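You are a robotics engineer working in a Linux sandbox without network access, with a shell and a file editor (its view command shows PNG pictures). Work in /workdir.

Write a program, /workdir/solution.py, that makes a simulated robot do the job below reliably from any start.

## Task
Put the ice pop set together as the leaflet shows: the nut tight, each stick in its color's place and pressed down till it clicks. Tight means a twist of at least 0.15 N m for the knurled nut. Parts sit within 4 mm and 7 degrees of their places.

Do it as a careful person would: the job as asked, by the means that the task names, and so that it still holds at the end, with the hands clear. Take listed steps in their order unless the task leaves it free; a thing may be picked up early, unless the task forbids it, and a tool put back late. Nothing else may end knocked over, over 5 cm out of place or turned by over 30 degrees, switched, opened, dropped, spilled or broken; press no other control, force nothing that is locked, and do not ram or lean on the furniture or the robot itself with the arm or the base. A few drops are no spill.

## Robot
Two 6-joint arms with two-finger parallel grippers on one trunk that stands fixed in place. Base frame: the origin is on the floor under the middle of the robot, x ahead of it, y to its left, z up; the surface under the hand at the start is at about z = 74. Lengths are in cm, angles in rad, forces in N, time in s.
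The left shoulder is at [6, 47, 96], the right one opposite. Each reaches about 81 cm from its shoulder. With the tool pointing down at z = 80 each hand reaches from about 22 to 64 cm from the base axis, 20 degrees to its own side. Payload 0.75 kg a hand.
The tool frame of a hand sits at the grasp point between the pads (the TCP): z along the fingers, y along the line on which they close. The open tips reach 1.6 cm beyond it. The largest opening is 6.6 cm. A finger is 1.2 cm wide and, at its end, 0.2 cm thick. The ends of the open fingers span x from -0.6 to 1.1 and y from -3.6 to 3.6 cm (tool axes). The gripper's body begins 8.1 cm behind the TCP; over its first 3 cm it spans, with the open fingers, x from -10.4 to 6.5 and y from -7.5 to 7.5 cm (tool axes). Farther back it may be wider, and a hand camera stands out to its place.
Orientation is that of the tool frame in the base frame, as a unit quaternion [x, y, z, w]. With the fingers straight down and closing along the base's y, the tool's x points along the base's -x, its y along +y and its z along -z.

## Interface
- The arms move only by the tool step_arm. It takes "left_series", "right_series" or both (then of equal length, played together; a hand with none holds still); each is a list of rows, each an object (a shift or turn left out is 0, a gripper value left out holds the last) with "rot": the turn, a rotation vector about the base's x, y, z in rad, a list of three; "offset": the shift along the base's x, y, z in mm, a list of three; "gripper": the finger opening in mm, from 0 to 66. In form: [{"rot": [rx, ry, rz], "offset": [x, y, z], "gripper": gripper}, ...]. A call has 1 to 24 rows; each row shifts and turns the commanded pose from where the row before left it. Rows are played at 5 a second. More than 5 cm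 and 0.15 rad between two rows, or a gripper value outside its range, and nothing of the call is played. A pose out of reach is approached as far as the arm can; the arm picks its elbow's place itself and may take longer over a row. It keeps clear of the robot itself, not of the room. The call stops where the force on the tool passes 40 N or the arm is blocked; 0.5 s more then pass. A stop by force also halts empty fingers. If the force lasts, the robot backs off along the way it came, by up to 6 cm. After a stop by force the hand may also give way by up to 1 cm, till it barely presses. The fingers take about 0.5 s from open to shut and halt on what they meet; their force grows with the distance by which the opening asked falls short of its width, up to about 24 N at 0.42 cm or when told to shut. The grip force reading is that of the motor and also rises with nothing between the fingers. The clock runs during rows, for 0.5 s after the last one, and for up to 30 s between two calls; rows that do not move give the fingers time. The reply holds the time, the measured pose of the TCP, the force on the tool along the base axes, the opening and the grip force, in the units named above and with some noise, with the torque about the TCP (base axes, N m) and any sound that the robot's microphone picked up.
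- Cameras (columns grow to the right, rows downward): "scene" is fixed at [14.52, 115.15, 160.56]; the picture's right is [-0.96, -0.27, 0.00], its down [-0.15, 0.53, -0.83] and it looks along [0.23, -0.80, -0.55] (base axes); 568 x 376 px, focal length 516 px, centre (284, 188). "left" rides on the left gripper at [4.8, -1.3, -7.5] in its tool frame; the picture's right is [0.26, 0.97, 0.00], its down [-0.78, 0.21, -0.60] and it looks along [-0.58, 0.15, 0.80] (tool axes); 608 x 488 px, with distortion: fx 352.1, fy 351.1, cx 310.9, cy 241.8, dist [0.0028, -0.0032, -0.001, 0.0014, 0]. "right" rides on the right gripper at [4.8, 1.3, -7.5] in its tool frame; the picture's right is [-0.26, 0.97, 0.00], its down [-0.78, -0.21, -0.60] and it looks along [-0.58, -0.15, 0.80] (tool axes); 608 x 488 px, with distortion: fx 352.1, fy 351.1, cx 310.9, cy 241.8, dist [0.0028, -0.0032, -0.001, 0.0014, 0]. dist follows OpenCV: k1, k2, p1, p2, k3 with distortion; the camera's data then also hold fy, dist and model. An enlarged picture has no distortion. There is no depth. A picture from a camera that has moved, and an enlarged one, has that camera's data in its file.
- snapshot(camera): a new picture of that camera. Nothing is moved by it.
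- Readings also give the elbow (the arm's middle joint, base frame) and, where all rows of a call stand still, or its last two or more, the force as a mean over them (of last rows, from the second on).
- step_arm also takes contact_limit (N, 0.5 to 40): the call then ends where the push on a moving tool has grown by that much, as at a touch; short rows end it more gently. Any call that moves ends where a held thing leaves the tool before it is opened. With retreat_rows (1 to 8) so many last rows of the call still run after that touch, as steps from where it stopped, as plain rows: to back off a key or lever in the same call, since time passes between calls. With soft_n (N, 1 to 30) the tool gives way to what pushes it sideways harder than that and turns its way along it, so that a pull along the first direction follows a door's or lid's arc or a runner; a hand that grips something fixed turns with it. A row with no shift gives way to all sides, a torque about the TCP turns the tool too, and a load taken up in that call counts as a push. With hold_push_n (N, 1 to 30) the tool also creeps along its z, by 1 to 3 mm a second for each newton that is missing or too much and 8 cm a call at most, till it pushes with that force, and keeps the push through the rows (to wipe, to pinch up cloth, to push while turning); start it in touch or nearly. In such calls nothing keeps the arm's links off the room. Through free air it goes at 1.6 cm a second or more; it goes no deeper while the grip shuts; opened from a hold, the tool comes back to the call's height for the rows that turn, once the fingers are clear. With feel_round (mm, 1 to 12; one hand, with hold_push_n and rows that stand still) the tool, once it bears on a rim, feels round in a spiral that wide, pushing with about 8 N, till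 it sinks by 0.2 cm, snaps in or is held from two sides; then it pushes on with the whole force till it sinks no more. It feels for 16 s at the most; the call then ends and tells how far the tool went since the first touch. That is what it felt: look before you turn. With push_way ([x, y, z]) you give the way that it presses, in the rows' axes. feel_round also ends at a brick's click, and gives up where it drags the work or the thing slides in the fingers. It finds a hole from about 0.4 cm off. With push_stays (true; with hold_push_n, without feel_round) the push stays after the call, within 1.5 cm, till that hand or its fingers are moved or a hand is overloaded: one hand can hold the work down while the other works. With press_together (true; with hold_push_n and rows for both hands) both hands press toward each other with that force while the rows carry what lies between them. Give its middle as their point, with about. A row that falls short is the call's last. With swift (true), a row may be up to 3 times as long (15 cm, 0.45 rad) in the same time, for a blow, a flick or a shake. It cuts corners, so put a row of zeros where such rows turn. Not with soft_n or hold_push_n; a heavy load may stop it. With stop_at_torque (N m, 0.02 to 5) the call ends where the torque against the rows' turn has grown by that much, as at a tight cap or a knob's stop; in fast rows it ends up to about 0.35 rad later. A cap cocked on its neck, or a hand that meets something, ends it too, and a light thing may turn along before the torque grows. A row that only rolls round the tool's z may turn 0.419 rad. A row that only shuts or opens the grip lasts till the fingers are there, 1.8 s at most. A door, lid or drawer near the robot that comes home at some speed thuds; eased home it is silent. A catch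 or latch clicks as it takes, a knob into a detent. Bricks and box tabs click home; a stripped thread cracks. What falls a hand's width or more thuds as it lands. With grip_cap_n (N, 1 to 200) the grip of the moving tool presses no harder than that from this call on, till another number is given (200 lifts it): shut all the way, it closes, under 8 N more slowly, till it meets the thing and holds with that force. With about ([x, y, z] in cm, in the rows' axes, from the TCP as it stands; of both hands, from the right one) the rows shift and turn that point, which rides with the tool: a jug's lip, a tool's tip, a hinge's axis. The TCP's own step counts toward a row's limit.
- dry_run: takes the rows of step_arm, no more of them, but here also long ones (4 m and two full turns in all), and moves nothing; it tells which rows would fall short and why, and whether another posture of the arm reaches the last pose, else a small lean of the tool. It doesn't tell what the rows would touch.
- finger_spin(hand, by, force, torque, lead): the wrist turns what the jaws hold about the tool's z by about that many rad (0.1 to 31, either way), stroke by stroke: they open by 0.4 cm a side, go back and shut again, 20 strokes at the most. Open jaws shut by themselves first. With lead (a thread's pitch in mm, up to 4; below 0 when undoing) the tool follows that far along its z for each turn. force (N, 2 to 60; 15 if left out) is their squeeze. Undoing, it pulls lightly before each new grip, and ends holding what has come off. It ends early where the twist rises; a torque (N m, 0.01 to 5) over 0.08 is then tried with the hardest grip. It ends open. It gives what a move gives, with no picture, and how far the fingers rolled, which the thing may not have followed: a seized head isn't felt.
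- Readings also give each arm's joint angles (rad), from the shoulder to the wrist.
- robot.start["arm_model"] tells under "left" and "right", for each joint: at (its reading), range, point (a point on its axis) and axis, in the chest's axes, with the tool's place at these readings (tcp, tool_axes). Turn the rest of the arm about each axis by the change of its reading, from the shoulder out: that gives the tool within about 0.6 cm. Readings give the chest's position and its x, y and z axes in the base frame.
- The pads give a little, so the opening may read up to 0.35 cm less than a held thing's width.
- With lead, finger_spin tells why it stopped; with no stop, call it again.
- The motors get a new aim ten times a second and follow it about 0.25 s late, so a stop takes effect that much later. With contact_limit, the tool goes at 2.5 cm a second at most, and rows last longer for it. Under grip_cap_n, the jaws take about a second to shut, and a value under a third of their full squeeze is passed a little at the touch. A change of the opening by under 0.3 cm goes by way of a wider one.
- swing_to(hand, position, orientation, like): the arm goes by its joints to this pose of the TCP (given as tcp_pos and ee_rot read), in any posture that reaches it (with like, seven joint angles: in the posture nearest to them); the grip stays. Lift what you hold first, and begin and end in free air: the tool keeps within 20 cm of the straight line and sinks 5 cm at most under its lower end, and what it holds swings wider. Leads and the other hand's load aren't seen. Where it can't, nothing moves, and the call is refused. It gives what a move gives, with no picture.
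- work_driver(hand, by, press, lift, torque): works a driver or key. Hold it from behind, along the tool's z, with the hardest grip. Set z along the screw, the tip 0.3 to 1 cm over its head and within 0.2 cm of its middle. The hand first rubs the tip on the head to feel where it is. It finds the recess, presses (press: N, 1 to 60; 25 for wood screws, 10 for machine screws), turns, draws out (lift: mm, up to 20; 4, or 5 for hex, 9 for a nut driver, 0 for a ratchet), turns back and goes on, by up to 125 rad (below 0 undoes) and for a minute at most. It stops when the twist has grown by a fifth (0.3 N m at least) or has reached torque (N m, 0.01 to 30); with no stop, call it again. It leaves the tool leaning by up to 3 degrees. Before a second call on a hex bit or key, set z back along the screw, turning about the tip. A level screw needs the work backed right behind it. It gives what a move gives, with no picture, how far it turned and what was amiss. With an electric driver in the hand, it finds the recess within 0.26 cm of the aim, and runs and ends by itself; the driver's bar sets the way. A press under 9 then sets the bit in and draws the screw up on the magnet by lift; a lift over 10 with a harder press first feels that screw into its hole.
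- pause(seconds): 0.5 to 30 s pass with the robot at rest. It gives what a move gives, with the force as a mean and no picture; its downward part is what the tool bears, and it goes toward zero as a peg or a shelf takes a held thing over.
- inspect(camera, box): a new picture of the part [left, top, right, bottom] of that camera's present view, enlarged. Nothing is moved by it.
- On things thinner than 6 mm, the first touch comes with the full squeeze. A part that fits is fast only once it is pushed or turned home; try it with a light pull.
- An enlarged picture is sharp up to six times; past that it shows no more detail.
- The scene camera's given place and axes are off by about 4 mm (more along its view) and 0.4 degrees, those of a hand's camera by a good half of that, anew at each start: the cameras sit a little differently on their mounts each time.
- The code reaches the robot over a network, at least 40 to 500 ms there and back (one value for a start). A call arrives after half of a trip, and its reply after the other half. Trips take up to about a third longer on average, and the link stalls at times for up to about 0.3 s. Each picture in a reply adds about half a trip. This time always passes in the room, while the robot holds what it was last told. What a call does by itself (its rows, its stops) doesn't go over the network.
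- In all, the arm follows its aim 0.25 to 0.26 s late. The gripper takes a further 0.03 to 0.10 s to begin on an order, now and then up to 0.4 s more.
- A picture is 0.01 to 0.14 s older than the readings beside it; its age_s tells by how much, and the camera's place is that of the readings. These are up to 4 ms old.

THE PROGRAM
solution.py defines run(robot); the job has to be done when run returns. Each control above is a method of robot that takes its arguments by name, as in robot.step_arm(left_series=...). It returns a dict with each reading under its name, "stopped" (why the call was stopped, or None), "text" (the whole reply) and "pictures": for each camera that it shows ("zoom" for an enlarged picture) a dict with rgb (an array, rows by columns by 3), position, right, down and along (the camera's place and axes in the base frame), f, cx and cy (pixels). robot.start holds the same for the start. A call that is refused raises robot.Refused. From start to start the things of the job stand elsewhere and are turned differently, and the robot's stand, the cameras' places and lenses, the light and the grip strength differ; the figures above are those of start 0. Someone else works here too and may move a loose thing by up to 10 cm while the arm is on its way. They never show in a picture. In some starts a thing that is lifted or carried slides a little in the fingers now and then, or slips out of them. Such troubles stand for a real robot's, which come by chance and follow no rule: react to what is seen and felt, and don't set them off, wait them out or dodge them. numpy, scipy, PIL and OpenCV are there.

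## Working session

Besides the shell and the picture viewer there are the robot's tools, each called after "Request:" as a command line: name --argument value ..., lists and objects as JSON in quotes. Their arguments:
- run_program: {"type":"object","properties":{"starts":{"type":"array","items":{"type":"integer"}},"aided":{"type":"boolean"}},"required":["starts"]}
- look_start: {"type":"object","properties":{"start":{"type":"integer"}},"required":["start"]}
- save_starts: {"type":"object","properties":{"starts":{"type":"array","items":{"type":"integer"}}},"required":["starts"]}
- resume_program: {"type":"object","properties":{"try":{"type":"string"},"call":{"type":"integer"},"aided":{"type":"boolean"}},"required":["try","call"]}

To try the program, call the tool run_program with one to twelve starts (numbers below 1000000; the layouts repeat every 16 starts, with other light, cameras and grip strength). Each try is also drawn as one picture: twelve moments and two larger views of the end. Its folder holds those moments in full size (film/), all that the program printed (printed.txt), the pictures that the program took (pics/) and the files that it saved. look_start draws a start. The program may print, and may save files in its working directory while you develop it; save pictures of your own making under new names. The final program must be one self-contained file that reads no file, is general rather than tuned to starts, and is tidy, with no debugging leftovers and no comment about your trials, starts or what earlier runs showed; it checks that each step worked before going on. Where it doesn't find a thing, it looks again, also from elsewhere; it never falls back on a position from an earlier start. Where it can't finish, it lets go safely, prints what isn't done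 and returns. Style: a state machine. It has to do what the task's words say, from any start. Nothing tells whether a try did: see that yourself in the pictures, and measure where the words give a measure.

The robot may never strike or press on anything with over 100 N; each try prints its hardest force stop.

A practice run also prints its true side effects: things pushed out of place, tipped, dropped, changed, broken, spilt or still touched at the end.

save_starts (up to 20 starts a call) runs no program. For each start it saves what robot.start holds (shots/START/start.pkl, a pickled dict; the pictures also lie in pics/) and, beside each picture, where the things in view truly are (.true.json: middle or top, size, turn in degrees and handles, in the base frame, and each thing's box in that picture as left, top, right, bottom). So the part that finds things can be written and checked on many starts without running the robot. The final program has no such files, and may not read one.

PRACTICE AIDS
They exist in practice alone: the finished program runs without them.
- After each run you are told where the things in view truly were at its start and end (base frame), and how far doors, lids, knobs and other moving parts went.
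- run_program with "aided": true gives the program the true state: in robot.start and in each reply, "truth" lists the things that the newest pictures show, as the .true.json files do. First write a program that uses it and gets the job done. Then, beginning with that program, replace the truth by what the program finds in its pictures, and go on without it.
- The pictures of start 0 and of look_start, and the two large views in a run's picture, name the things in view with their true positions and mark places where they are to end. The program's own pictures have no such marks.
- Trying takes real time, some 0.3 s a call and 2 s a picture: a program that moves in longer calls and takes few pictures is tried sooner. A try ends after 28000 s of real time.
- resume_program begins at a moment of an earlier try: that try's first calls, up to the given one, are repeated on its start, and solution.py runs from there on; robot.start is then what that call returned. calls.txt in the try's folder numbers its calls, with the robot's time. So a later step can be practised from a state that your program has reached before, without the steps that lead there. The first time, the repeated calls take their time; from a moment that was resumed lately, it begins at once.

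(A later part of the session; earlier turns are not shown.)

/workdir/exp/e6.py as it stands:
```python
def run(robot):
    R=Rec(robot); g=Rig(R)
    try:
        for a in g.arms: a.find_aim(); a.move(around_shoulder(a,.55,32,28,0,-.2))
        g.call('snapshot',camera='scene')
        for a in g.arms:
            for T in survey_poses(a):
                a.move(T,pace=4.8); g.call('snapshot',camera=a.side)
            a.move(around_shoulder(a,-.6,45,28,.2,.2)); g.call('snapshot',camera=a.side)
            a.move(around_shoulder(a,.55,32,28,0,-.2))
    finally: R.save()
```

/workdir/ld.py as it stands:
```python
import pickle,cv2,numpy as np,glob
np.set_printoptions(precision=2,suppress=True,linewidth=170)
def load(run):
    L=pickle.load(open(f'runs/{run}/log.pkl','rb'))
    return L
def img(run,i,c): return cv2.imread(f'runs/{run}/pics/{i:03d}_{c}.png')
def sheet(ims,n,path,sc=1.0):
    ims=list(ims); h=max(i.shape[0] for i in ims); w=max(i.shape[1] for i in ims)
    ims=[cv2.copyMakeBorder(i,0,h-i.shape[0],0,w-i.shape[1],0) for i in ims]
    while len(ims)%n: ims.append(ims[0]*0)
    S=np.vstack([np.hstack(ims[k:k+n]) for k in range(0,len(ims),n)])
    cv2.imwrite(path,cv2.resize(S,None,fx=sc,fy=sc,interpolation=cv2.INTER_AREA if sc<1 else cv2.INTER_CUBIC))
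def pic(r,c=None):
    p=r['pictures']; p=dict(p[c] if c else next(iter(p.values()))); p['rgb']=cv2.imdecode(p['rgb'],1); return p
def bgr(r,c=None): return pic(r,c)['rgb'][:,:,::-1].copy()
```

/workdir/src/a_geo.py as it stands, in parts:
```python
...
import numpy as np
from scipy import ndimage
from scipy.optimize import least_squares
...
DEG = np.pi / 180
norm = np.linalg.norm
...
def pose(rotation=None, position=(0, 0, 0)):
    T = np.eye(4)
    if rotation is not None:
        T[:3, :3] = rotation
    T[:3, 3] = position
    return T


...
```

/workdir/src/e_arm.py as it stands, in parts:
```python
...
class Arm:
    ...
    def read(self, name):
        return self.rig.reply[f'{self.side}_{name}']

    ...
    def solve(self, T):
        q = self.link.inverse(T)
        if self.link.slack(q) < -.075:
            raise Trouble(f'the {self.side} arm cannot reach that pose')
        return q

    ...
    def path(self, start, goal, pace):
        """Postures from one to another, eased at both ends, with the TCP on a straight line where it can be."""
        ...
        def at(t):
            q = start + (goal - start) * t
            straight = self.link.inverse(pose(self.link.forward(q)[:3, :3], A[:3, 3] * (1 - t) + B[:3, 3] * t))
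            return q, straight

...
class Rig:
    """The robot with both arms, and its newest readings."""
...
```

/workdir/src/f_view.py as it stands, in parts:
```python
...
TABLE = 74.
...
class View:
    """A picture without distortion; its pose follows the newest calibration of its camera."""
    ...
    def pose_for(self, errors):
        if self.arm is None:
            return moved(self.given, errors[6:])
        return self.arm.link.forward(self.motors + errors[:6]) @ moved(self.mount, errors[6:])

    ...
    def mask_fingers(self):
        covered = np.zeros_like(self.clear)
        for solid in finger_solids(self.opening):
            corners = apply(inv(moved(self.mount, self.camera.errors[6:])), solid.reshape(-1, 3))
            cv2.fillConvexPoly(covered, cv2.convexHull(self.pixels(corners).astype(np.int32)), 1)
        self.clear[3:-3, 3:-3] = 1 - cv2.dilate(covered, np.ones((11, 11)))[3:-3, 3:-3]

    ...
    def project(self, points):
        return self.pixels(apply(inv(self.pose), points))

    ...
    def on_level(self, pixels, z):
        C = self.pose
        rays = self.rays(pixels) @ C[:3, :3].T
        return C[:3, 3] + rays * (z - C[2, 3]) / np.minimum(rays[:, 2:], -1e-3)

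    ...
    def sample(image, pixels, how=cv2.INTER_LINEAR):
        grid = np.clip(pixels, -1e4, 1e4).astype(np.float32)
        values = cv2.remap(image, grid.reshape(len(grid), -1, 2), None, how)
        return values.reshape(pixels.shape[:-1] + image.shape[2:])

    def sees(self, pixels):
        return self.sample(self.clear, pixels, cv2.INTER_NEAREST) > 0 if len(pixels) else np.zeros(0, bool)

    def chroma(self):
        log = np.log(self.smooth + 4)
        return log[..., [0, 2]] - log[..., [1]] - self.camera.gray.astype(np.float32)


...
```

Request:
run_program --starts '[0,1,2,3,4,5,6,7]' --aided true

```text
start 0: the program ran to its end; ended at 172 s after 85 calls; force stops 0; side effects: none; picture: runs/010_start0/film.png
truly, at the start (base frame, cm): ice pop stand middle [52.6, 3.7, 78.3], turned -94.0 degrees; slotted frame middle [61.4, 29.0, 77.2], turned -90.0 degrees; ice pop mold middle [37.9, 22.9, 78.4], turned 29.0 degrees; ice pop mold middle [38.5, 36.4, 78.4], turned -153.0 degrees; ice pop mold middle [40.3, 11.2, 78.4], turned -59.0 degrees; ice pop mold middle [45.8, 46.5, 78.4], turned -64.0 degrees; ice pop mold middle [40.8, -1.7, 78.4], turned 83.0 degrees; ice pop mold middle [58.5, 45.0, 78.4], turned -137.0 degrees; knurled nut middle [38.4, -17.9, 74.8], turned 76.0 degrees; blue pop stick middle [70.7, -29.2, 76.8], turned -60.0 degrees; purple pop stick middle [69.0, -7.6, 76.2], turned 130.0 degrees; pink pop stick middle [35.5, -24.1, 75.8], turned -159.0 degrees; pink pop stick middle [38.5, -13.4, 76.8], turned -122.0 degrees; purple pop stick middle [37.5, -36.4, 76.8], turned -90.0 degrees; blue pop stick middle [65.6, -37.7, 76.8], turned -129.0 degrees; stick drying board middle [52.7, -29.1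, 77.2], turned -88.0 degrees
truly, at the end (base frame, cm): ice pop stand middle [52.6, 3.7, 78.3], turned -94.0 degrees; slotted frame middle [61.4, 29.0, 77.2], turned -90.0 degrees; ice pop mold middle [37.9, 22.9, 78.4], turned 29.0 degrees; ice pop mold middle [38.5, 36.4, 78.4], turned -153.0 degrees; ice pop mold middle [40.3, 11.2, 78.4], turned -59.0 degrees; ice pop mold middle [45.8, 46.5, 78.4], turned -64.0 degrees; ice pop mold middle [40.8, -1.7, 78.4], turned 83.0 degrees; ice pop mold middle [58.5, 45.0, 78.4], turned -137.0 degrees; blue pop stick middle [70.7, -29.2, 76.8], turned -60.0 degrees; purple pop stick middle [69.0, -7.6, 76.2], turned 130.0 degrees; purple pop stick middle [37.5, -36.4, 76.8], turned -90.0 degrees; blue pop stick middle [65.6, -37.7, 76.8], turned -129.0 degrees; purple t-shirt middle [48.9, -55.7, 77.1], its own corners (two of the hem, then the upper outer ends) [[43.3, -63.6, 74.2], [41.1, -46.2, 74.5], [48.0, -49.1, 74.1], [48.9, -57.9, 74.1]], the middle of its top edge [50.6, -48.3, 74.6], 19% lying open; pink ice cream ball middle [67.6, 59.0, 77.1], turned -20.0 degrees; stand pillar middle [66.6, 50.2, 78.9], turned -90.0 degrees

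start 1: the program ran to its end; ended at 142 s after 85 calls; force stops 0; side effects: none; picture: runs/010_start1/film.png
truly, at the start (base frame, cm): ice pop stand middle [42.8, -10.3, 78.3], turned 153.0 degrees; slotted frame middle [56.4, 14.0, 77.2], turned -90.0 degrees; ice pop mold middle [33.2, 4.7, 78.4], turned -18.0 degrees; ice pop mold middle [39.6, 14.0, 78.9], turned -90.0 degrees; ice pop mold middle [39.6, 6.8, 78.9], turned -90.0 degrees; ice pop mold middle [42.9, 29.9, 78.4], turned 15.0 degrees; ice pop mold middle [34.1, 27.7, 78.4], turned 169.0 degrees; ice pop mold middle [33.2, 17.6, 78.4], turned 161.0 degrees; knurled nut middle [38.3, -34.2, 74.8], turned -104.0 degrees; blue pop stick middle [59.2, -10.3, 76.8], turned 136.0 degrees; purple pop stick middle [62.3, -35.0, 75.8], turned 57.0 degrees; pink pop stick middle [42.4, -43.0, 76.4], turned -89.0 degrees; pink pop stick middle [39.2, -25.6, 76.8], turned -172.0 degrees; purple pop stick middle [63.3, -45.1, 75.8], turned -97.0 degrees; blue pop stick middle [41.4, -47.5, 77.3], turned 21.0 degrees; mold drying board middle [49.6, 14.0, 75.5], turned -90.0 degrees
truly, at the end (base frame, cm): ice pop stand middle [42.8, -10.3, 78.3], turned 153.0 degrees; slotted frame middle [56.4, 14.0, 77.2], turned -90.0 degrees; ice pop mold middle [33.2, 4.7, 78.4], turned -18.0 degrees; ice pop mold middle [39.6, 14.0, 78.9], turned -90.0 degrees; ice pop mold middle [39.6, 6.8, 78.9], turned -90.0 degrees; ice pop mold middle [42.9, 29.9, 78.4], turned 15.0 degrees; ice pop mold middle [34.1, 27.7, 78.4], turned 169.0 degrees; ice pop mold middle [33.2, 17.6, 78.4], turned 161.0 degrees; knurled nut middle [38.3, -34.2, 74.8], turned -104.0 degrees; blue pop stick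 middle [59.2, -10.3, 76.8], turned 136.0 degrees; purple pop stick middle [62.3, -35.0, 75.8], turned 57.0 degrees; pink pop stick middle [42.4, -43.0, 76.4], turned -89.0 degrees; pink pop stick middle [39.2, -25.6, 76.8], turned -172.0 degrees; purple pop stick middle [63.3, -45.1, 75.8], turned -97.0 degrees; blue pop stick middle [41.4, -47.5, 77.3], turned 21.0 degrees; purple t-shirt middle [43.9, -70.7, 77.1], its own corners (two of the hem, then the upper outer ends) [[38.3, -78.6, 74.2], [36.1, -61.2, 74.5], [43.0, -64.1, 74.1], [43.9, -72.9, 74.1]], the middle of its top edge [45.6, -63.3, 74.6], 19% lying open

start 2: the program ran to its end; ended at 159 s after 85 calls; force stops 0; side effects: none; picture: runs/010_start2/film.png
truly, at the start (base frame, cm): ice pop stand middle [52.3, 5.8, 78.3], turned -11.0 degrees; slotted frame middle [56.4, 34.0, 77.2], turned -90.0 degrees; ice pop mold middle [32.9, 26.5, 78.4], turned 180.0 degrees; ice pop mold middle [33.6, 38.0, 78.4], turned -36.0 degrees; ice pop mold middle [34.2, 4.5, 78.4], turned -144.0 degrees; ice pop mold middle [55.9, 19.4, 78.4], turned -1.0 degrees; ice pop mold middle [51.9, 53.8, 78.4], turned 91.0 degrees; ice pop mold middle [34.7, 18.9, 78.4], turned 115.0 degrees; knurled nut middle [62.9, -10.8, 74.8], turned -110.0 degrees; blue pop stick middle [41.1, -1.1, 76.8], turned -9.0 degrees; purple pop stick middle [41.7, -8.9, 75.8], turned 25.0 degrees; pink pop stick middle [42.4, -28.0, 77.3], turned 35.0 degrees; pink pop stick middle [42.4, -17.9, 76.3], turned 167.0 degrees; purple pop stick middle [52.5, -40.0, 76.8], turned -24.0 degrees; blue pop stick middle [38.0, -23.8, 76.8], turned -64.0 degrees; mold drying board middle [49.6, 34.0, 75.5], turned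 -90.0 degrees
truly, at the end (base frame, cm): ice pop stand middle [52.3, 5.8, 78.3], turned -11.0 degrees; slotted frame middle [56.4, 34.0, 77.2], turned -90.0 degrees; ice pop mold middle [32.9, 26.5, 78.4], turned 180.0 degrees; ice pop mold middle [33.6, 38.0, 78.4], turned -36.0 degrees; ice pop mold middle [34.2, 4.5, 78.4], turned -144.0 degrees; ice pop mold middle [55.9, 19.4, 78.4], turned -1.0 degrees; ice pop mold middle [51.9, 53.8, 78.4], turned 91.0 degrees; ice pop mold middle [34.7, 18.9, 78.4], turned 115.0 degrees; knurled nut middle [62.9, -10.8, 74.8], turned -110.0 degrees; blue pop stick middle [41.1, -1.1, 76.8], turned -9.0 degrees; purple pop stick middle [41.7, -8.9, 75.8], turned 25.0 degrees; pink pop stick middle [42.4, -17.9, 76.3], turned 167.0 degrees; purple pop stick middle [52.5, -40.0, 76.8], turned -24.0 degrees; purple t-shirt middle [43.9, -50.7, 77.1], its own corners (two of the hem, then the upper outer ends) [[38.3, -58.6, 74.2], [36.1, -41.2, 74.5], [43.0, -44.1, 74.1], [43.9, -52.9, 74.1]], the middle of its top edge [45.7, -43.2, 74.6], 19% lying open; stand pillar middle [61.6, 55.2, 78.9], turned -90.0 degrees; pink ice cream ball middle [62.6, 64.0, 77.1], turned -20.0 degrees

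start 3: the program ran to its end; ended at 134 s after 85 calls; force stops 0; side effects: none; picture: runs/010_start3/film.png
truly, at the start (base frame, cm): ice pop stand middle [50.6, 1.6, 78.3], turned 11.0 degrees; slotted frame middle [53.1, 28.2, 77.2], turned -88.0 degrees; ice pop mold middle [30.4, 44.4, 78.4], turned 111.0 degrees; ice pop mold middle [28.1, 27.2, 78.4], turned -94.0 degrees; ice pop mold middle [44.5, 10.5, 75.7], turned -162.0 degrees; ice pop mold middle [42.1, 50.9, 78.4], turned -100.0 degrees; ice pop mold middle [42.3, 27.9, 78.9], turned -88.0 degrees; ice pop mold middle [30.4, -3.8, 78.4], turned -25.0 degrees; knurled nut middle [28.4, -20.4, 74.8], turned 139.0 degrees; blue pop stick middle [27.3, -6.2, 76.8], turned 145.0 degrees; purple pop stick middle [30.4, 13.8, 76.8], turned 117.0 degrees; pink pop stick middle [42.3, -5.2, 77.6], turned 83.0 degrees; pink pop stick middle [37.6, -32.2, 76.3], turned -108.0 degrees; purple pop stick middle [58.5, -40.8, 76.8], turned -89.0 degrees; blue pop stick middle [55.5, -29.8, 75.7], turned -111.0 degrees; mold drying board middle [46.3, 28.1, 75.5], turned -88.0 degrees
truly, at the end (base frame, cm): ice pop stand middle [50.6, 1.6, 78.3], turned 11.0 degrees; slotted frame middle [53.1, 28.2, 77.2], turned -88.0 degrees; ice pop mold middle [30.4, 44.4, 78.4], turned 111.0 degrees; ice pop mold middle [28.1, 27.2, 78.4], turned -94.0 degrees; ice pop mold middle [44.5, 10.5, 75.7], turned -162.0 degrees; ice pop mold middle [42.1, 50.9, 78.4], turned -100.0 degrees; ice pop mold middle [42.3, 27.9, 78.9], turned -88.0 degrees; ice pop mold middle [30.4, -3.8, 78.4], turned -25.0 degrees; knurled nut middle [28.4, -20.4, 74.8], turned 139.0 degrees; blue pop stick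 middle [27.3, -6.2, 76.8], turned 145.0 degrees; purple pop stick middle [30.4, 13.8, 76.8], turned 117.0 degrees; pink pop stick middle [42.3, -5.2, 77.6], turned 83.0 degrees; pink pop stick middle [37.6, -32.2, 76.3], turned -108.0 degrees; purple pop stick middle [58.5, -40.8, 76.8], turned -89.0 degrees; blue pop stick middle [55.5, -29.8, 75.7], turned -111.0 degrees; purple t-shirt middle [38.9, -55.7, 77.1], its own corners (two of the hem, then the upper outer ends) [[33.3, -63.6, 74.2], [31.1, -46.2, 74.5], [38.0, -49.1, 74.1], [38.9, -57.9, 74.1]], the middle of its top edge [40.6, -48.3, 74.6], 19% lying open

start 4: the program ran to its end; ended at 125 s after 85 calls; force stops 0; side effects: none; picture: runs/010_start4/film.png
truly, at the start (base frame, cm): ice pop stand middle [54.9, 0.3, 78.3], turned -85.0 degrees; slotted frame middle [56.4, 29.0, 77.2], turned -90.0 degrees; ice pop mold middle [40.5, 10.8, 78.4], turned 134.0 degrees; ice pop mold middle [36.1, 42.3, 78.4], turned -167.0 degrees; ice pop mold middle [34.6, -1.9, 78.4], turned -70.0 degrees; ice pop mold middle [46.9, 47.2, 78.4], turned -84.0 degrees; ice pop mold middle [33.4, 26.0, 78.4], turned -81.0 degrees; ice pop mold middle [41.5, 2.2, 78.4], turned 167.0 degrees; blue pop stick middle [35.3, -27.2, 75.7], turned 92.0 degrees; purple pop stick middle [49.0, -44.4, 76.8], turned 62.0 degrees; pink pop stick middle [65.8, -32.3, 75.8], turned -112.0 degrees; pink pop stick middle [42.1, -19.5, 77.3], turned -134.0 degrees; purple pop stick middle [66.0, -25.0, 75.8], turned 114.0 degrees; blue pop stick middle [43.7, -28.4, 76.3], turned -151.0 degrees; purple t-shirt middle [43.9, -55.7, 77.0], its own corners (two of the hem, then the upper outer ends)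 [[38.3, -63.6, 74.2], [36.1, -46.2, 74.5], [43.1, -49.1, 74.1], [43.9, -57.9, 74.1]], the middle of its top edge [45.6, -48.5, 74.2], 19% lying open; mold drying board middle [49.6, 29.0, 75.5], turned -90.0 degrees
truly, at the end (base frame, cm): ice pop stand middle [54.9, 0.3, 78.3], turned -85.0 degrees; slotted frame middle [56.4, 29.0, 77.2], turned -90.0 degrees; ice pop mold middle [40.5, 10.8, 78.4], turned 134.0 degrees; ice pop mold middle [36.1, 42.3, 78.4], turned -167.0 degrees; ice pop mold middle [34.6, -1.9, 78.4], turned -70.0 degrees; ice pop mold middle [46.9, 47.2, 78.4], turned -84.0 degrees; ice pop mold middle [33.4, 26.0, 78.4], turned -81.0 degrees; ice pop mold middle [41.5, 2.2, 78.4], turned 167.0 degrees; knurled nut middle [76.1, -30.9, 74.8], turned 118.0 degrees; blue pop stick middle [35.3, -27.2, 75.7], turned 92.0 degrees; purple pop stick middle [49.0, -44.4, 76.8], turned 62.0 degrees; pink pop stick middle [65.8, -32.3, 75.8], turned -112.0 degrees; pink pop stick middle [42.1, -19.5, 77.3], turned -134.0 degrees; purple pop stick middle [66.0, -25.0, 75.8], turned 114.0 degrees; blue pop stick middle [43.7, -28.4, 76.3], turned -151.0 degrees; purple t-shirt middle [43.9, -55.7, 77.0], its own corners (two of the hem, then the upper outer ends) [[38.3, -63.6, 74.2], [36.1, -46.2, 74.5], [43.1, -49.1, 74.1], [43.9, -57.9, 74.1]], the middle of its top edge [45.6, -48.5, 74.2], 19% lying open

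start 5: the program ran to its end; ended at 133 s after 85 calls; force stops 0; side effects: none; picture: runs/010_start5/film.png
truly, at the start (base frame, cm): ice pop stand middle [48.1, -8.3, 78.3], turned -92.0 degrees; slotted frame middle [51.4, 19.0, 77.2], turned -90.0 degrees; ice pop mold middle [27.7, 33.1, 78.4], turned 26.0 degrees; ice pop mold middle [27.7, -0.3, 78.4], turned -90.0 degrees; ice pop mold middle [29.0, 17.2, 78.4], turned -2.0 degrees; ice pop mold middle [40.6, 26.2, 78.9], turned -90.0 degrees; ice pop mold middle [42.5, 37.8, 78.4], turned 150.0 degrees; ice pop mold middle [36.4, 1.3, 78.4], turned 119.0 degrees; knurled nut middle [57.2, -37.5, 74.8], turned -27.0 degrees; blue pop stick middle [39.8, -35.2, 77.3], turned -62.0 degrees; purple pop stick middle [56.4, -13.5, 76.8], turned -109.0 degrees; pink pop stick middle [27.9, -41.8, 76.8], turned -95.0 degrees; pink pop stick middle [32.3, -23.3, 76.8], turned -102.0 degrees; purple pop stick middle [39.7, -21.1, 75.8], turned 16.0 degrees; blue pop stick middle [42.4, -52.8, 75.8], turned -129.0 degrees; mold drying board middle [44.6, 19.0, 75.5], turned -90.0 degrees
truly, at the end (base frame, cm): ice pop stand middle [48.1, -8.3, 78.3], turned -92.0 degrees; slotted frame middle [51.4, 19.0, 77.2], turned -90.0 degrees; ice pop mold middle [27.7, 33.1, 78.4], turned 26.0 degrees; ice pop mold middle [27.7, -0.3, 78.4], turned -90.0 degrees; ice pop mold middle [29.0, 17.2, 78.4], turned -2.0 degrees; ice pop mold middle [40.6, 26.2, 78.9], turned -90.0 degrees; ice pop mold middle [42.5, 37.8, 78.4], turned 150.0 degrees; ice pop mold middle [36.4, 1.3, 78.4], turned 119.0 degrees; blue pop stick middle [39.8, -35.2, 77.3], turned -62.0 degrees; purple pop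 stick middle [56.4, -13.5, 76.8], turned -109.0 degrees; pink pop stick middle [27.9, -41.8, 76.8], turned -95.0 degrees; blue pop stick middle [42.4, -52.8, 75.8], turned -129.0 degrees; purple t-shirt middle [38.9, -65.7, 77.1], its own corners (two of the hem, then the upper outer ends) [[33.3, -73.6, 74.2], [31.2, -56.2, 74.5], [38.0, -59.1, 74.1], [38.9, -67.8, 74.1]], the middle of its top edge [40.7, -58.2, 74.6], 19% lying open; pink ice cream ball middle [57.6, 49.0, 77.1], turned -20.0 degrees; stick drying board middle [43.6, -37.0, 77.2], turned -90.0 degrees; stand pillar middle [56.6, 40.2, 78.9], turned -90.0 degrees

start 6: the program ran to its end; ended at 132 s after 85 calls; force stops 0; side effects: none; picture: runs/010_start6/film.png
truly, at the start (base frame, cm): ice pop stand middle [47.6, -3.6, 78.3], turned -90.0 degrees; slotted frame middle [55.0, 23.1, 77.2], turned -90.0 degrees; ice pop mold middle [39.2, 43.1, 78.4], turned 78.0 degrees; ice pop mold middle [31.5, -13.3, 78.4], turned 25.0 degrees; ice pop mold middle [28.7, 16.9, 78.4], turned -36.0 degrees; ice pop mold middle [31.8, 39.6, 78.4], turned 3.0 degrees; ice pop mold middle [44.2, 23.1, 78.9], turned -90.0 degrees; ice pop mold middle [34.2, 5.7, 78.4], turned -85.0 degrees; knurled nut middle [29.8, -30.9, 74.8], turned 98.0 degrees; blue pop stick middle [30.0, -23.9, 76.8], turned -160.0 degrees; purple pop stick middle [58.7, -23.8, 75.8], turned -24.0 degrees; pink pop stick middle [51.7, -21.1, 80.4], turned 3.0 degrees; pink pop stick middle [38.1, -31.0, 76.3], turned 139.0 degrees; purple pop stick middle [60.3, -39.1, 75.8], turned -15.0 degrees; blue pop stick middle [45.1, -45.0, 76.8], turned -31.0 degrees; stick drying board middle [44.3, -32.2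, 77.2], turned -88.0 degrees
truly, at the end (base frame, cm): ice pop stand middle [47.6, -3.6, 78.3], turned -90.0 degrees; slotted frame middle [55.0, 23.1, 77.2], turned -90.0 degrees; ice pop mold middle [39.2, 43.1, 78.4], turned 78.0 degrees; ice pop mold middle [31.5, -13.3, 78.4], turned 25.0 degrees; ice pop mold middle [28.7, 16.9, 78.4], turned -36.0 degrees; ice pop mold middle [31.8, 39.6, 78.4], turned 3.0 degrees; ice pop mold middle [44.2, 23.1, 78.9], turned -90.0 degrees; ice pop mold middle [34.2, 5.7, 78.4], turned -85.0 degrees; knurled nut middle [29.8, -30.9, 74.8], turned 98.0 degrees; blue pop stick middle [30.0, -23.9, 76.8], turned -160.0 degrees; purple pop stick middle [58.7, -23.8, 75.8], turned -24.0 degrees; pink pop stick middle [51.7, -21.1, 80.4], turned 3.0 degrees; pink pop stick middle [38.1, -31.0, 76.3], turned 139.0 degrees; purple pop stick middle [60.3, -39.1, 75.8], turned -15.0 degrees; blue pop stick middle [45.1, -45.0, 76.8], turned -31.0 degrees; purple t-shirt middle [38.9, -60.7, 77.1], its own corners (two of the hem, then the upper outer ends) [[33.3, -68.6, 74.2], [31.1, -51.2, 74.5], [38.0, -54.1, 74.1], [38.9, -62.9, 74.1]], the middle of its top edge [40.6, -53.3, 74.6], 19% lying open

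start 7: the program ran to its end; ended at 128 s after 85 calls; force stops 0; side effects: none; picture: runs/010_start7/film.png
truly, at the start (base frame, cm): ice pop stand middle [44.6, 5.9, 78.3], turned 117.0 degrees; slotted frame middle [51.4, 34.0, 77.2], turned -90.0 degrees; ice pop mold middle [28.5, 37.9, 78.4], turned -123.0 degrees; ice pop mold middle [28.2, 46.7, 78.4], turned -7.0 degrees; ice pop mold middle [27.1, 27.6, 75.5], turned 33.0 degrees; ice pop mold middle [35.5, 49.4, 78.4], turned -105.0 degrees; ice pop mold middle [40.6, 34.0, 78.9], turned -90.0 degrees; ice pop mold middle [60.4, 9.7, 78.4], turned -52.0 degrees; knurled nut middle [36.9, -14.6, 75.3], turned -15.0 degrees; blue pop stick middle [57.7, -28.0, 75.8], turned -83.0 degrees; purple pop stick middle [65.2, -22.9, 76.8], turned -1.0 degrees; pink pop stick middle [42.4, -40.0, 75.8], turned -59.0 degrees; pink pop stick middle [32.7, -29.9, 76.8], turned -67.0 degrees; purple pop stick middle [58.2, -16.1, 76.8], turned 91.0 degrees; blue pop stick middle [27.3, -11.8, 76.8], turned 100.0 degrees; stick drying board middle [43.6, -22.0, 77.2], turned -90.0 degrees
truly, at the end (base frame, cm): ice pop stand middle [44.6, 5.9, 78.3], turned 117.0 degrees; slotted frame middle [51.4, 34.0, 77.2], turned -90.0 degrees; ice pop mold middle [28.5, 37.9, 78.4], turned -123.0 degrees; ice pop mold middle [28.2, 46.7, 78.4], turned -7.0 degrees; ice pop mold middle [27.1, 27.6, 75.5], turned 33.0 degrees; ice pop mold middle [35.5, 49.4, 78.4], turned -105.0 degrees; ice pop mold middle [40.6, 34.0, 78.9], turned -90.0 degrees; ice pop mold middle [60.4, 9.7, 78.4], turned -52.0 degrees; knurled nut middle [36.9, -14.6, 75.3], turned -15.0 degrees; blue pop stick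 middle [57.7, -28.0, 75.8], turned -83.0 degrees; purple pop stick middle [65.2, -22.9, 76.8], turned -1.0 degrees; pink pop stick middle [42.4, -40.0, 75.8], turned -59.0 degrees; pink pop stick middle [32.7, -29.9, 76.8], turned -67.0 degrees; purple pop stick middle [58.2, -16.1, 76.8], turned 91.0 degrees; blue pop stick middle [27.3, -11.8, 76.8], turned 100.0 degrees; purple t-shirt middle [38.9, -50.7, 77.1], its own corners (two of the hem, then the upper outer ends) [[33.3, -58.6, 74.2], [31.1, -41.2, 74.5], [38.0, -44.1, 74.1], [38.9, -52.9, 74.1]], the middle of its top edge [40.7, -43.3, 74.6], 18% lying open
```

```bash
cd /workdir; cat runs/010_start*/trace.txt | head -20; du -sh runs/010_start0; df -h . | tail -1; python - <<'E'
from ld import *
L=load('010_start3')
ims=[bgr(r) for n,k,r in L if n=='snapshot' and k['camera']=='left']
sheet(ims,5,'v/a.png',.6)
ims=[bgr(r) for n,k,r in L if n=='snapshot' and k['camera']=='right']
sheet(ims,5,'v/b.png',.6)
E
```

```text
[85] real 127.53 cpu 1.99
[85] real 106.66 cpu 1.97
[85] real 119.84 cpu 2.04
[85] real 103.90 cpu 2.10
[85] real 100.55 cpu 1.92
[85] real 110.43 cpu 1.98
[85] real 108.45 cpu 2.01
[85] real 97.23 cpu 1.98
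35M	runs/010_start0
/dev/vda        252G  1.9G   80G   3% /
```

View /workdir/v/a.png

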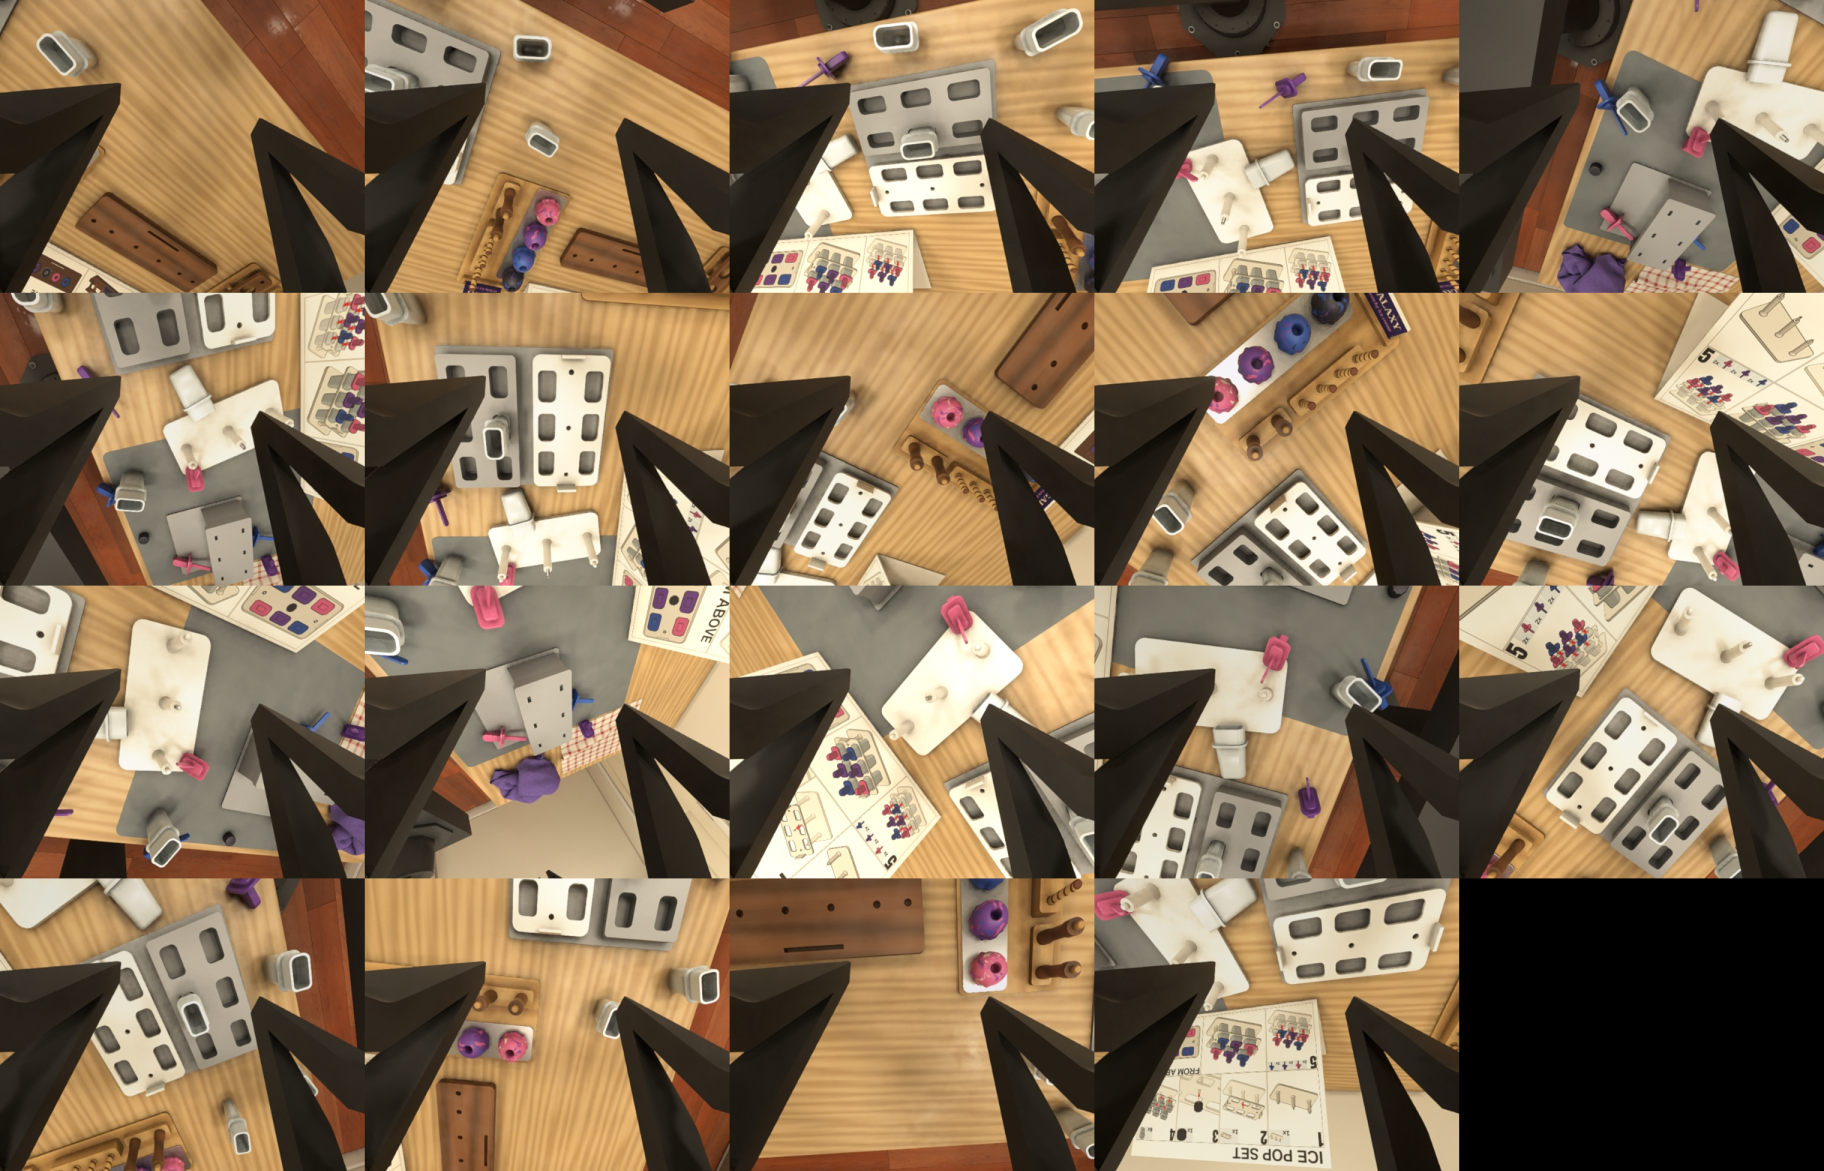

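View /workdir/v/b.png

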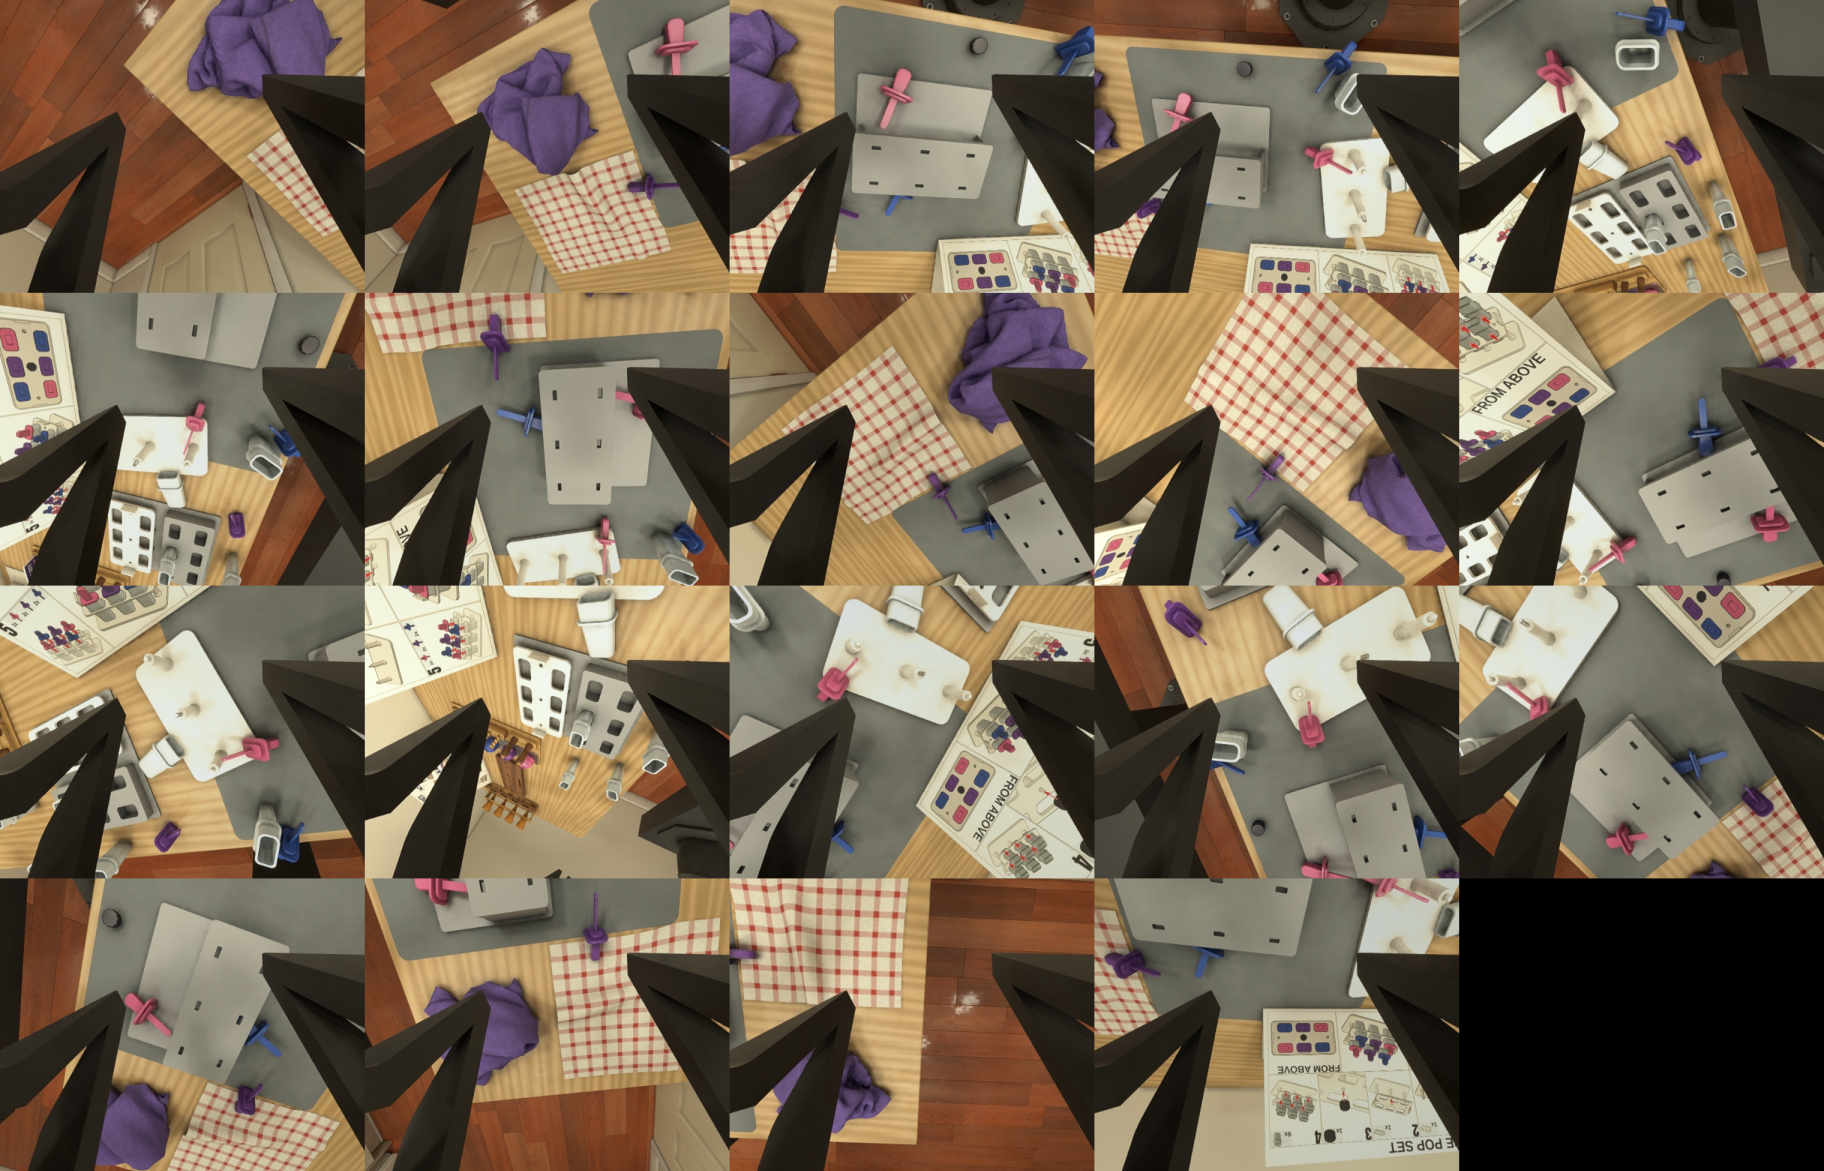

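```bash
cd /workdir
cat > src/g_calib.py <<'E'
# ---------------------------------------------------------------- calibration

def features(view, cell=.11):
    """Spots of texture, described as seen from straight above: their rays and descriptors."""
    middle = view.on_level(view.centre, TABLE)[0, :2]
    middle = view.pose[:2, 3] + np.clip(middle - view.pose[:2, 3], -25, 25)
    steps = np.arange(-36, 36, cell)
    x, y = np.meshgrid(middle[0] + steps, middle[1] + steps)
    pixels = view.project(np.dstack([x, y, np.full(x.shape, TABLE + 1)]))
    flat = view.sample(cv2.cvtColor(view.rgb, cv2.COLOR_RGB2GRAY), pixels)
    sift = cv2.SIFT_create(900, contrastThreshold=.02)
    found = sift.detect(flat, cv2.erode(view.sees(pixels).astype(np.uint8), np.ones((9, 9))))
    spots = [cv2.KeyPoint(*pt, size, 0, 0, octave) for pt, size, octave in sorted({(k.pt, k.size, k.octave) for k in found})
             if size < 16]
    if not spots:
        return np.zeros((0, 3)), np.zeros((0, 128), np.float32)
    spots, described = sift.compute(flat, spots)
    places = np.array([k.pt for k in spots]) * cell + middle + steps[0] - cell / 4
    rays = view.rays(view.project(np.c_[places, np.full(len(places), TABLE + 1)]))
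    return rays, np.sqrt(described / (described.sum(1, keepdims=True) + 1e-6))


def meeting(origin_a, ray_a, origin_b, ray_b):
    """For pairs of rays: the angle by which they miss each other, and the height where they pass."""
    base = origin_b - origin_a
    across = np.cross(ray_a, ray_b)
    normal_a, normal_b = np.cross(base, ray_a), np.cross(base, ray_b)
    miss = (base * across).sum(-1) / np.sqrt((normal_a ** 2 + normal_b ** 2).sum(-1) + 1e-9)
    depth = (normal_b * across).sum(-1) / ((across ** 2).sum(-1) + 1e-9)
    return miss, origin_a[..., 2] + depth * ray_a[..., 2]


def robust_fit(residuals, x, spread, scales):
    """Gauss-Newton steps with a Cauchy loss of shrinking scale and a Gaussian prior around zero."""
    for scale in scales:
        r = residuals(x)
        J = np.array([(residuals(x + step) - r) for step in np.diag(spread * 1e-3)]).T * 1e3
        w = 1 / (scale ** 2 + r ** 2) ** 2 * scale ** 2 / 4
        x = x - spread * np.linalg.solve(J.T @ (J * w[:, None]) + np.eye(len(x)), J.T @ (w * r) + x / spread)
    return x


def calibrate(views, arms):
    """Finds the joints' offsets and the cameras' seats from texture that several views share."""
    found = [features(view) for view in views]
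    first = np.cumsum([0] + [len(rays) for rays, _ in found])
    owner = np.repeat(np.arange(len(views)), np.diff(first))
    local = np.vstack([rays for rays, _ in found])
    spread = np.tile(np.r_[np.array([.6, .6, .6, 2, 2, 2, .25, .25, .25]) * DEG, .3, .3, .3], 2)

    def lines(x, index):
        poses = np.array([view.pose_for(x.reshape(2, 12)[arms.index(view.arm)]) for view in views])[owner[index]]
        return poses[:, :3, 3], np.einsum('nij,nj->ni', poses[:, :3, :3], local[index])

    def matches(x, gate):
        origin, ray = lines(x, np.arange(len(local)))
        pairs = []
        for i, j in itertools.combinations(range(len(views)), 2):
            if min(len(found[i][0]), len(found[j][0])) > 3:
                alike = found[i][1] @ found[j][1].T
                a, b = np.nonzero(alike > .9)
                miss, z = meeting(origin[first[i]], ray[a + first[i]], origin[first[j]], ray[b + first[j]])
                near = (np.abs(miss) < gate) & (z > TABLE - 150 * gate) & (z < TABLE + 28)
                a, b = a[near], b[near]
                gated = np.full(alike.shape, .9, np.float32)
                gated[a, b] = alike[a, b]
                rival = np.maximum(np.partition(gated[a], -2, 1)[:, -2], np.partition(gated[:, b], -2, 0)[-2])
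                sure = 1 - alike[a, b] < .6 * (1 - rival)
                pairs.append(np.c_[a[sure] + first[i], b[sure] + first[j]])
        return np.vstack(pairs)

    def misses(x):
        return meeting(*lines(x, pairs[:, 0]), *lines(x, pairs[:, 1]))[0]

    def crossings(x):
        origin, ray = lines(x, used)
        across = np.eye(3) - ray[:, :, None] * ray[:, None]
        A, b = np.tile(np.eye(3) * 1e-9, (track.max() + 1, 1, 1)), np.zeros((track.max() + 1, 3, 1))
        np.add.at(A, track, across)
        np.add.at(b, track, across @ origin[:, :, None])
        points = np.linalg.solve(A, b)[..., 0]
        seen = points[track] - origin
        return points, seen / norm(seen, axis=1, keepdims=True) - ray

    pairs = matches(np.zeros(24), .07)
    x = robust_fit(misses, np.zeros(24), spread, [.06, .04, .03, .02, .015, .01, .007, .005, .004, .003])
    pairs = matches(x, .005)
    used, ends = np.unique(pairs, return_inverse=True)
    graph = sparse.coo_matrix((np.ones(len(pairs)), ends.reshape(-1, 2).T), (len(used),) * 2)
    track = sparse.csgraph.connected_components(graph, directed=False)[1]
    x = robust_fit(lambda x: crossings(x)[1].ravel(), x, spread, [.005, .003, .003, .002, .002, .002])
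    for arm, errors in zip(arms, x.reshape(2, 12)):
        arm.camera.errors = errors
    points, errors = crossings(x)
    return points[(np.bincount(track) > 2) & (ndimage.maximum(norm(errors, axis=1), track, np.arange(len(points))) < .005)]


E
sed -i 's/^from scipy import ndimage$/from scipy import ndimage, sparse/; /^from scipy.optimize import least_squares/d' src/a_geo.py
cat > off.py <<'E'
from ld import *
import time,json,os,sys
exec(''.join(open(f).read() for f in sorted(glob.glob('src/*.py'))))
ZO={'ice pop stand':4.35,'slotted frame':1.25,'ice pop mold':4.4,'knurled nut':.85,'mold drying board':1.5,'stick drying board':3.25}
def survey(run,cal=True):
    L=load(run)
    class R: start=L[0][2]
    g=Rig(R); V=[]; truth={}
    for n,k,r in L:
        g.reply.update(r)
        for t in r.get('truth',[]): truth[(t['name'],tuple(np.round(t['centre'][:2])))]=t
        if n=='snapshot' and k['camera']!='scene':
            a=getattr(g,k['camera']); V.append(View(pic(r),a.camera,a))
    f=f'v/cal_{run}.pkl'
    if cal and os.path.exists(f):
        e,g.points=pickle.load(open(f,'rb'))
        for a,x in zip(g.arms,e): a.camera.errors=x
        for v in V: v.mask_fingers()
    return g,V,list(truth.values())
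E
cat > t2.py <<'E'
from off import *
for run in sys.argv[1:]:
    g,V,truth=survey(run,False); t=time.process_time(); P=calibrate(V,g.arms)
    pickle.dump(([a.camera.errors for a in g.arms],P),open(f'v/cal_{run}.pkl','wb'))
    Q=P[abs(P[:,2]-74)<.45]; c=np.linalg.lstsq(np.c_[Q[:,:2]-[50,0],np.ones(len(Q))],Q[:,2],rcond=None)[0]
    print(run,'%.1fs'%(time.process_time()-t),len(P),len(Q),c[:2]/DEG,'%.2f'%c[2])
    for a in g.arms: print('   ',a.camera.errors[:9]/DEG,a.camera.errors[9:])
E
python t2.py 010_start{0,1,2,3,4,5,6,7}
```

```text
010_start0 11.4s 425 176 [ 0.33 -0.13] 74.16
    [-0.19 -0.28  0.18  0.93 -0.42 -0.99  0.13  0.02 -0.02] [0.05 0.04 0.07]
    [ 0.02 -0.23  0.07  0.29 -0.87  2.4  -0.03  0.13  0.05] [-0.2  -0.26  0.35]
010_start1 12.3s 704 233 [-0.35  0.16] 73.96
    [ 1.18  0.04  0.04 -2.09  0.3   0.31  0.04  0.1   0.02] [ 0.16 -0.3  -0.33]
    [ 1.57  0.01  0.52 -3.19 -3.16  0.09  0.05  0.09 -0.01] [-0.32  0.03 -0.13]
010_start2 12.4s 664 397 [-0.31  0.05] 73.91
    [-0.79  0.23  0.15  1.18 -0.82 -0.78 -0.13  0.09 -0.01] [-0.18 -0.08 -0.07]
    [-1.6   0.16  0.45  3.91  0.64  1.1  -0.14  0.33  0.03] [-0.2  -0.06  0.2 ]
010_start3 12.4s 837 380 [ 0.25 -0.07] 74.16
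    [ 0.49 -0.06  0.03 -1.28  0.67  2.    0.09  0.07  0.03] [ 0.04 -0.1   0.01]
    [ 0.11 -0.1   0.1  -0.22  0.29 -0.5  -0.23  0.05 -0.01] [-0.34 -0.26  0.22]
010_start4 10.6s 514 139 [0.34 0.01] 74.29
    [ 0.21 -0.13 -0.34  0.6   2.04  0.31 -0.02 -0.08  0.01] [ 0.01 -0.16 -0.18]
    [ 1.24 -0.14 -0.31 -2.26 -0.57  1.19  0.04 -0.38  0.01] [ 0.14  0.11 -0.26]
010_start5 11.8s 695 44 [ 0.11 -0.02] 74.37
    [ 0.56 -0.6  -0.03 -1.04  0.54 -0.28 -0.15 -0.2  -0.  ] [ 0.09 -0.04 -0.28]
    [-1.11 -0.55  0.12  3.86 -0.97  0.31 -0.05 -0.11  0.03] [-0.09 -0.14  0.26]
010_start6 12.4s 831 415 [-0.02 -0.04] 73.98
    [-0.12 -0.26  0.58 -1.36 -2.27  3.81  0.2  -0.13  0.06] [ 0.13  0.1  -0.05]
    [-1.01 -0.2   0.61  1.18  0.41  2.07 -0.07  0.29  0.03] [ 0.12  0.07 -0.02]
010_start7 12.0s 785 410 [ 0.02 -0.2 ] 73.91
    [-0.33 -0.02  0.75  1.69 -0.26  0.82  0.18 -0.02  0.02] [-0.27  0.    0.04]
    [-0.07  0.15  0.13  1.02  0.15 -1.41 -0.14  0.02 -0.02] [ 0.08 -0.13  0.29]
```

```bash
cd /workdir; cat > t3.py <<'E'
from off import *
import matplotlib; matplotlib.use('Agg'); import matplotlib.pyplot as plt
E
python t3.py 2>&1 | tail -1
cat > t3.py <<'E'
from off import *
ims=[]
for run in sys.argv[1:]:
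    g,V,truth=survey(run)
    for a in g.arms:
        H=np.zeros((200,200,3)); N=np.zeros((200,200))
        for v in V:
            if v.arm is a:
                flat=(cv2.morphologyEx(v.smooth,cv2.MORPH_GRADIENT,np.ones((3,3))).max(2)<14)&(v.clear>0)&(v.smooth.max(2)>45)
                c=v.chroma()[flat]; ij=np.clip((c+[1.4,1.4])*60,0,199).astype(int)
                np.add.at(H,(ij[:,1],ij[:,0]),v.smooth[flat]); np.add.at(N,(ij[:,1],ij[:,0]),1)
        im=np.where(N[...,None]>6,H/np.maximum(N,1)[...,None],255)[...,::-1].astype(np.uint8).copy(); im[24::30,::3]=0; im[::3,24::30]=0; im[84]=0; im[:,84]=0
        ims.append(im)
sheet(ims,4,'v/a.png',1.7)
E
python t3.py 010_start{0,1,2,3,4,5,6,7}
```

```text
ModuleNotFoundError: No module named 'matplotlib'
```

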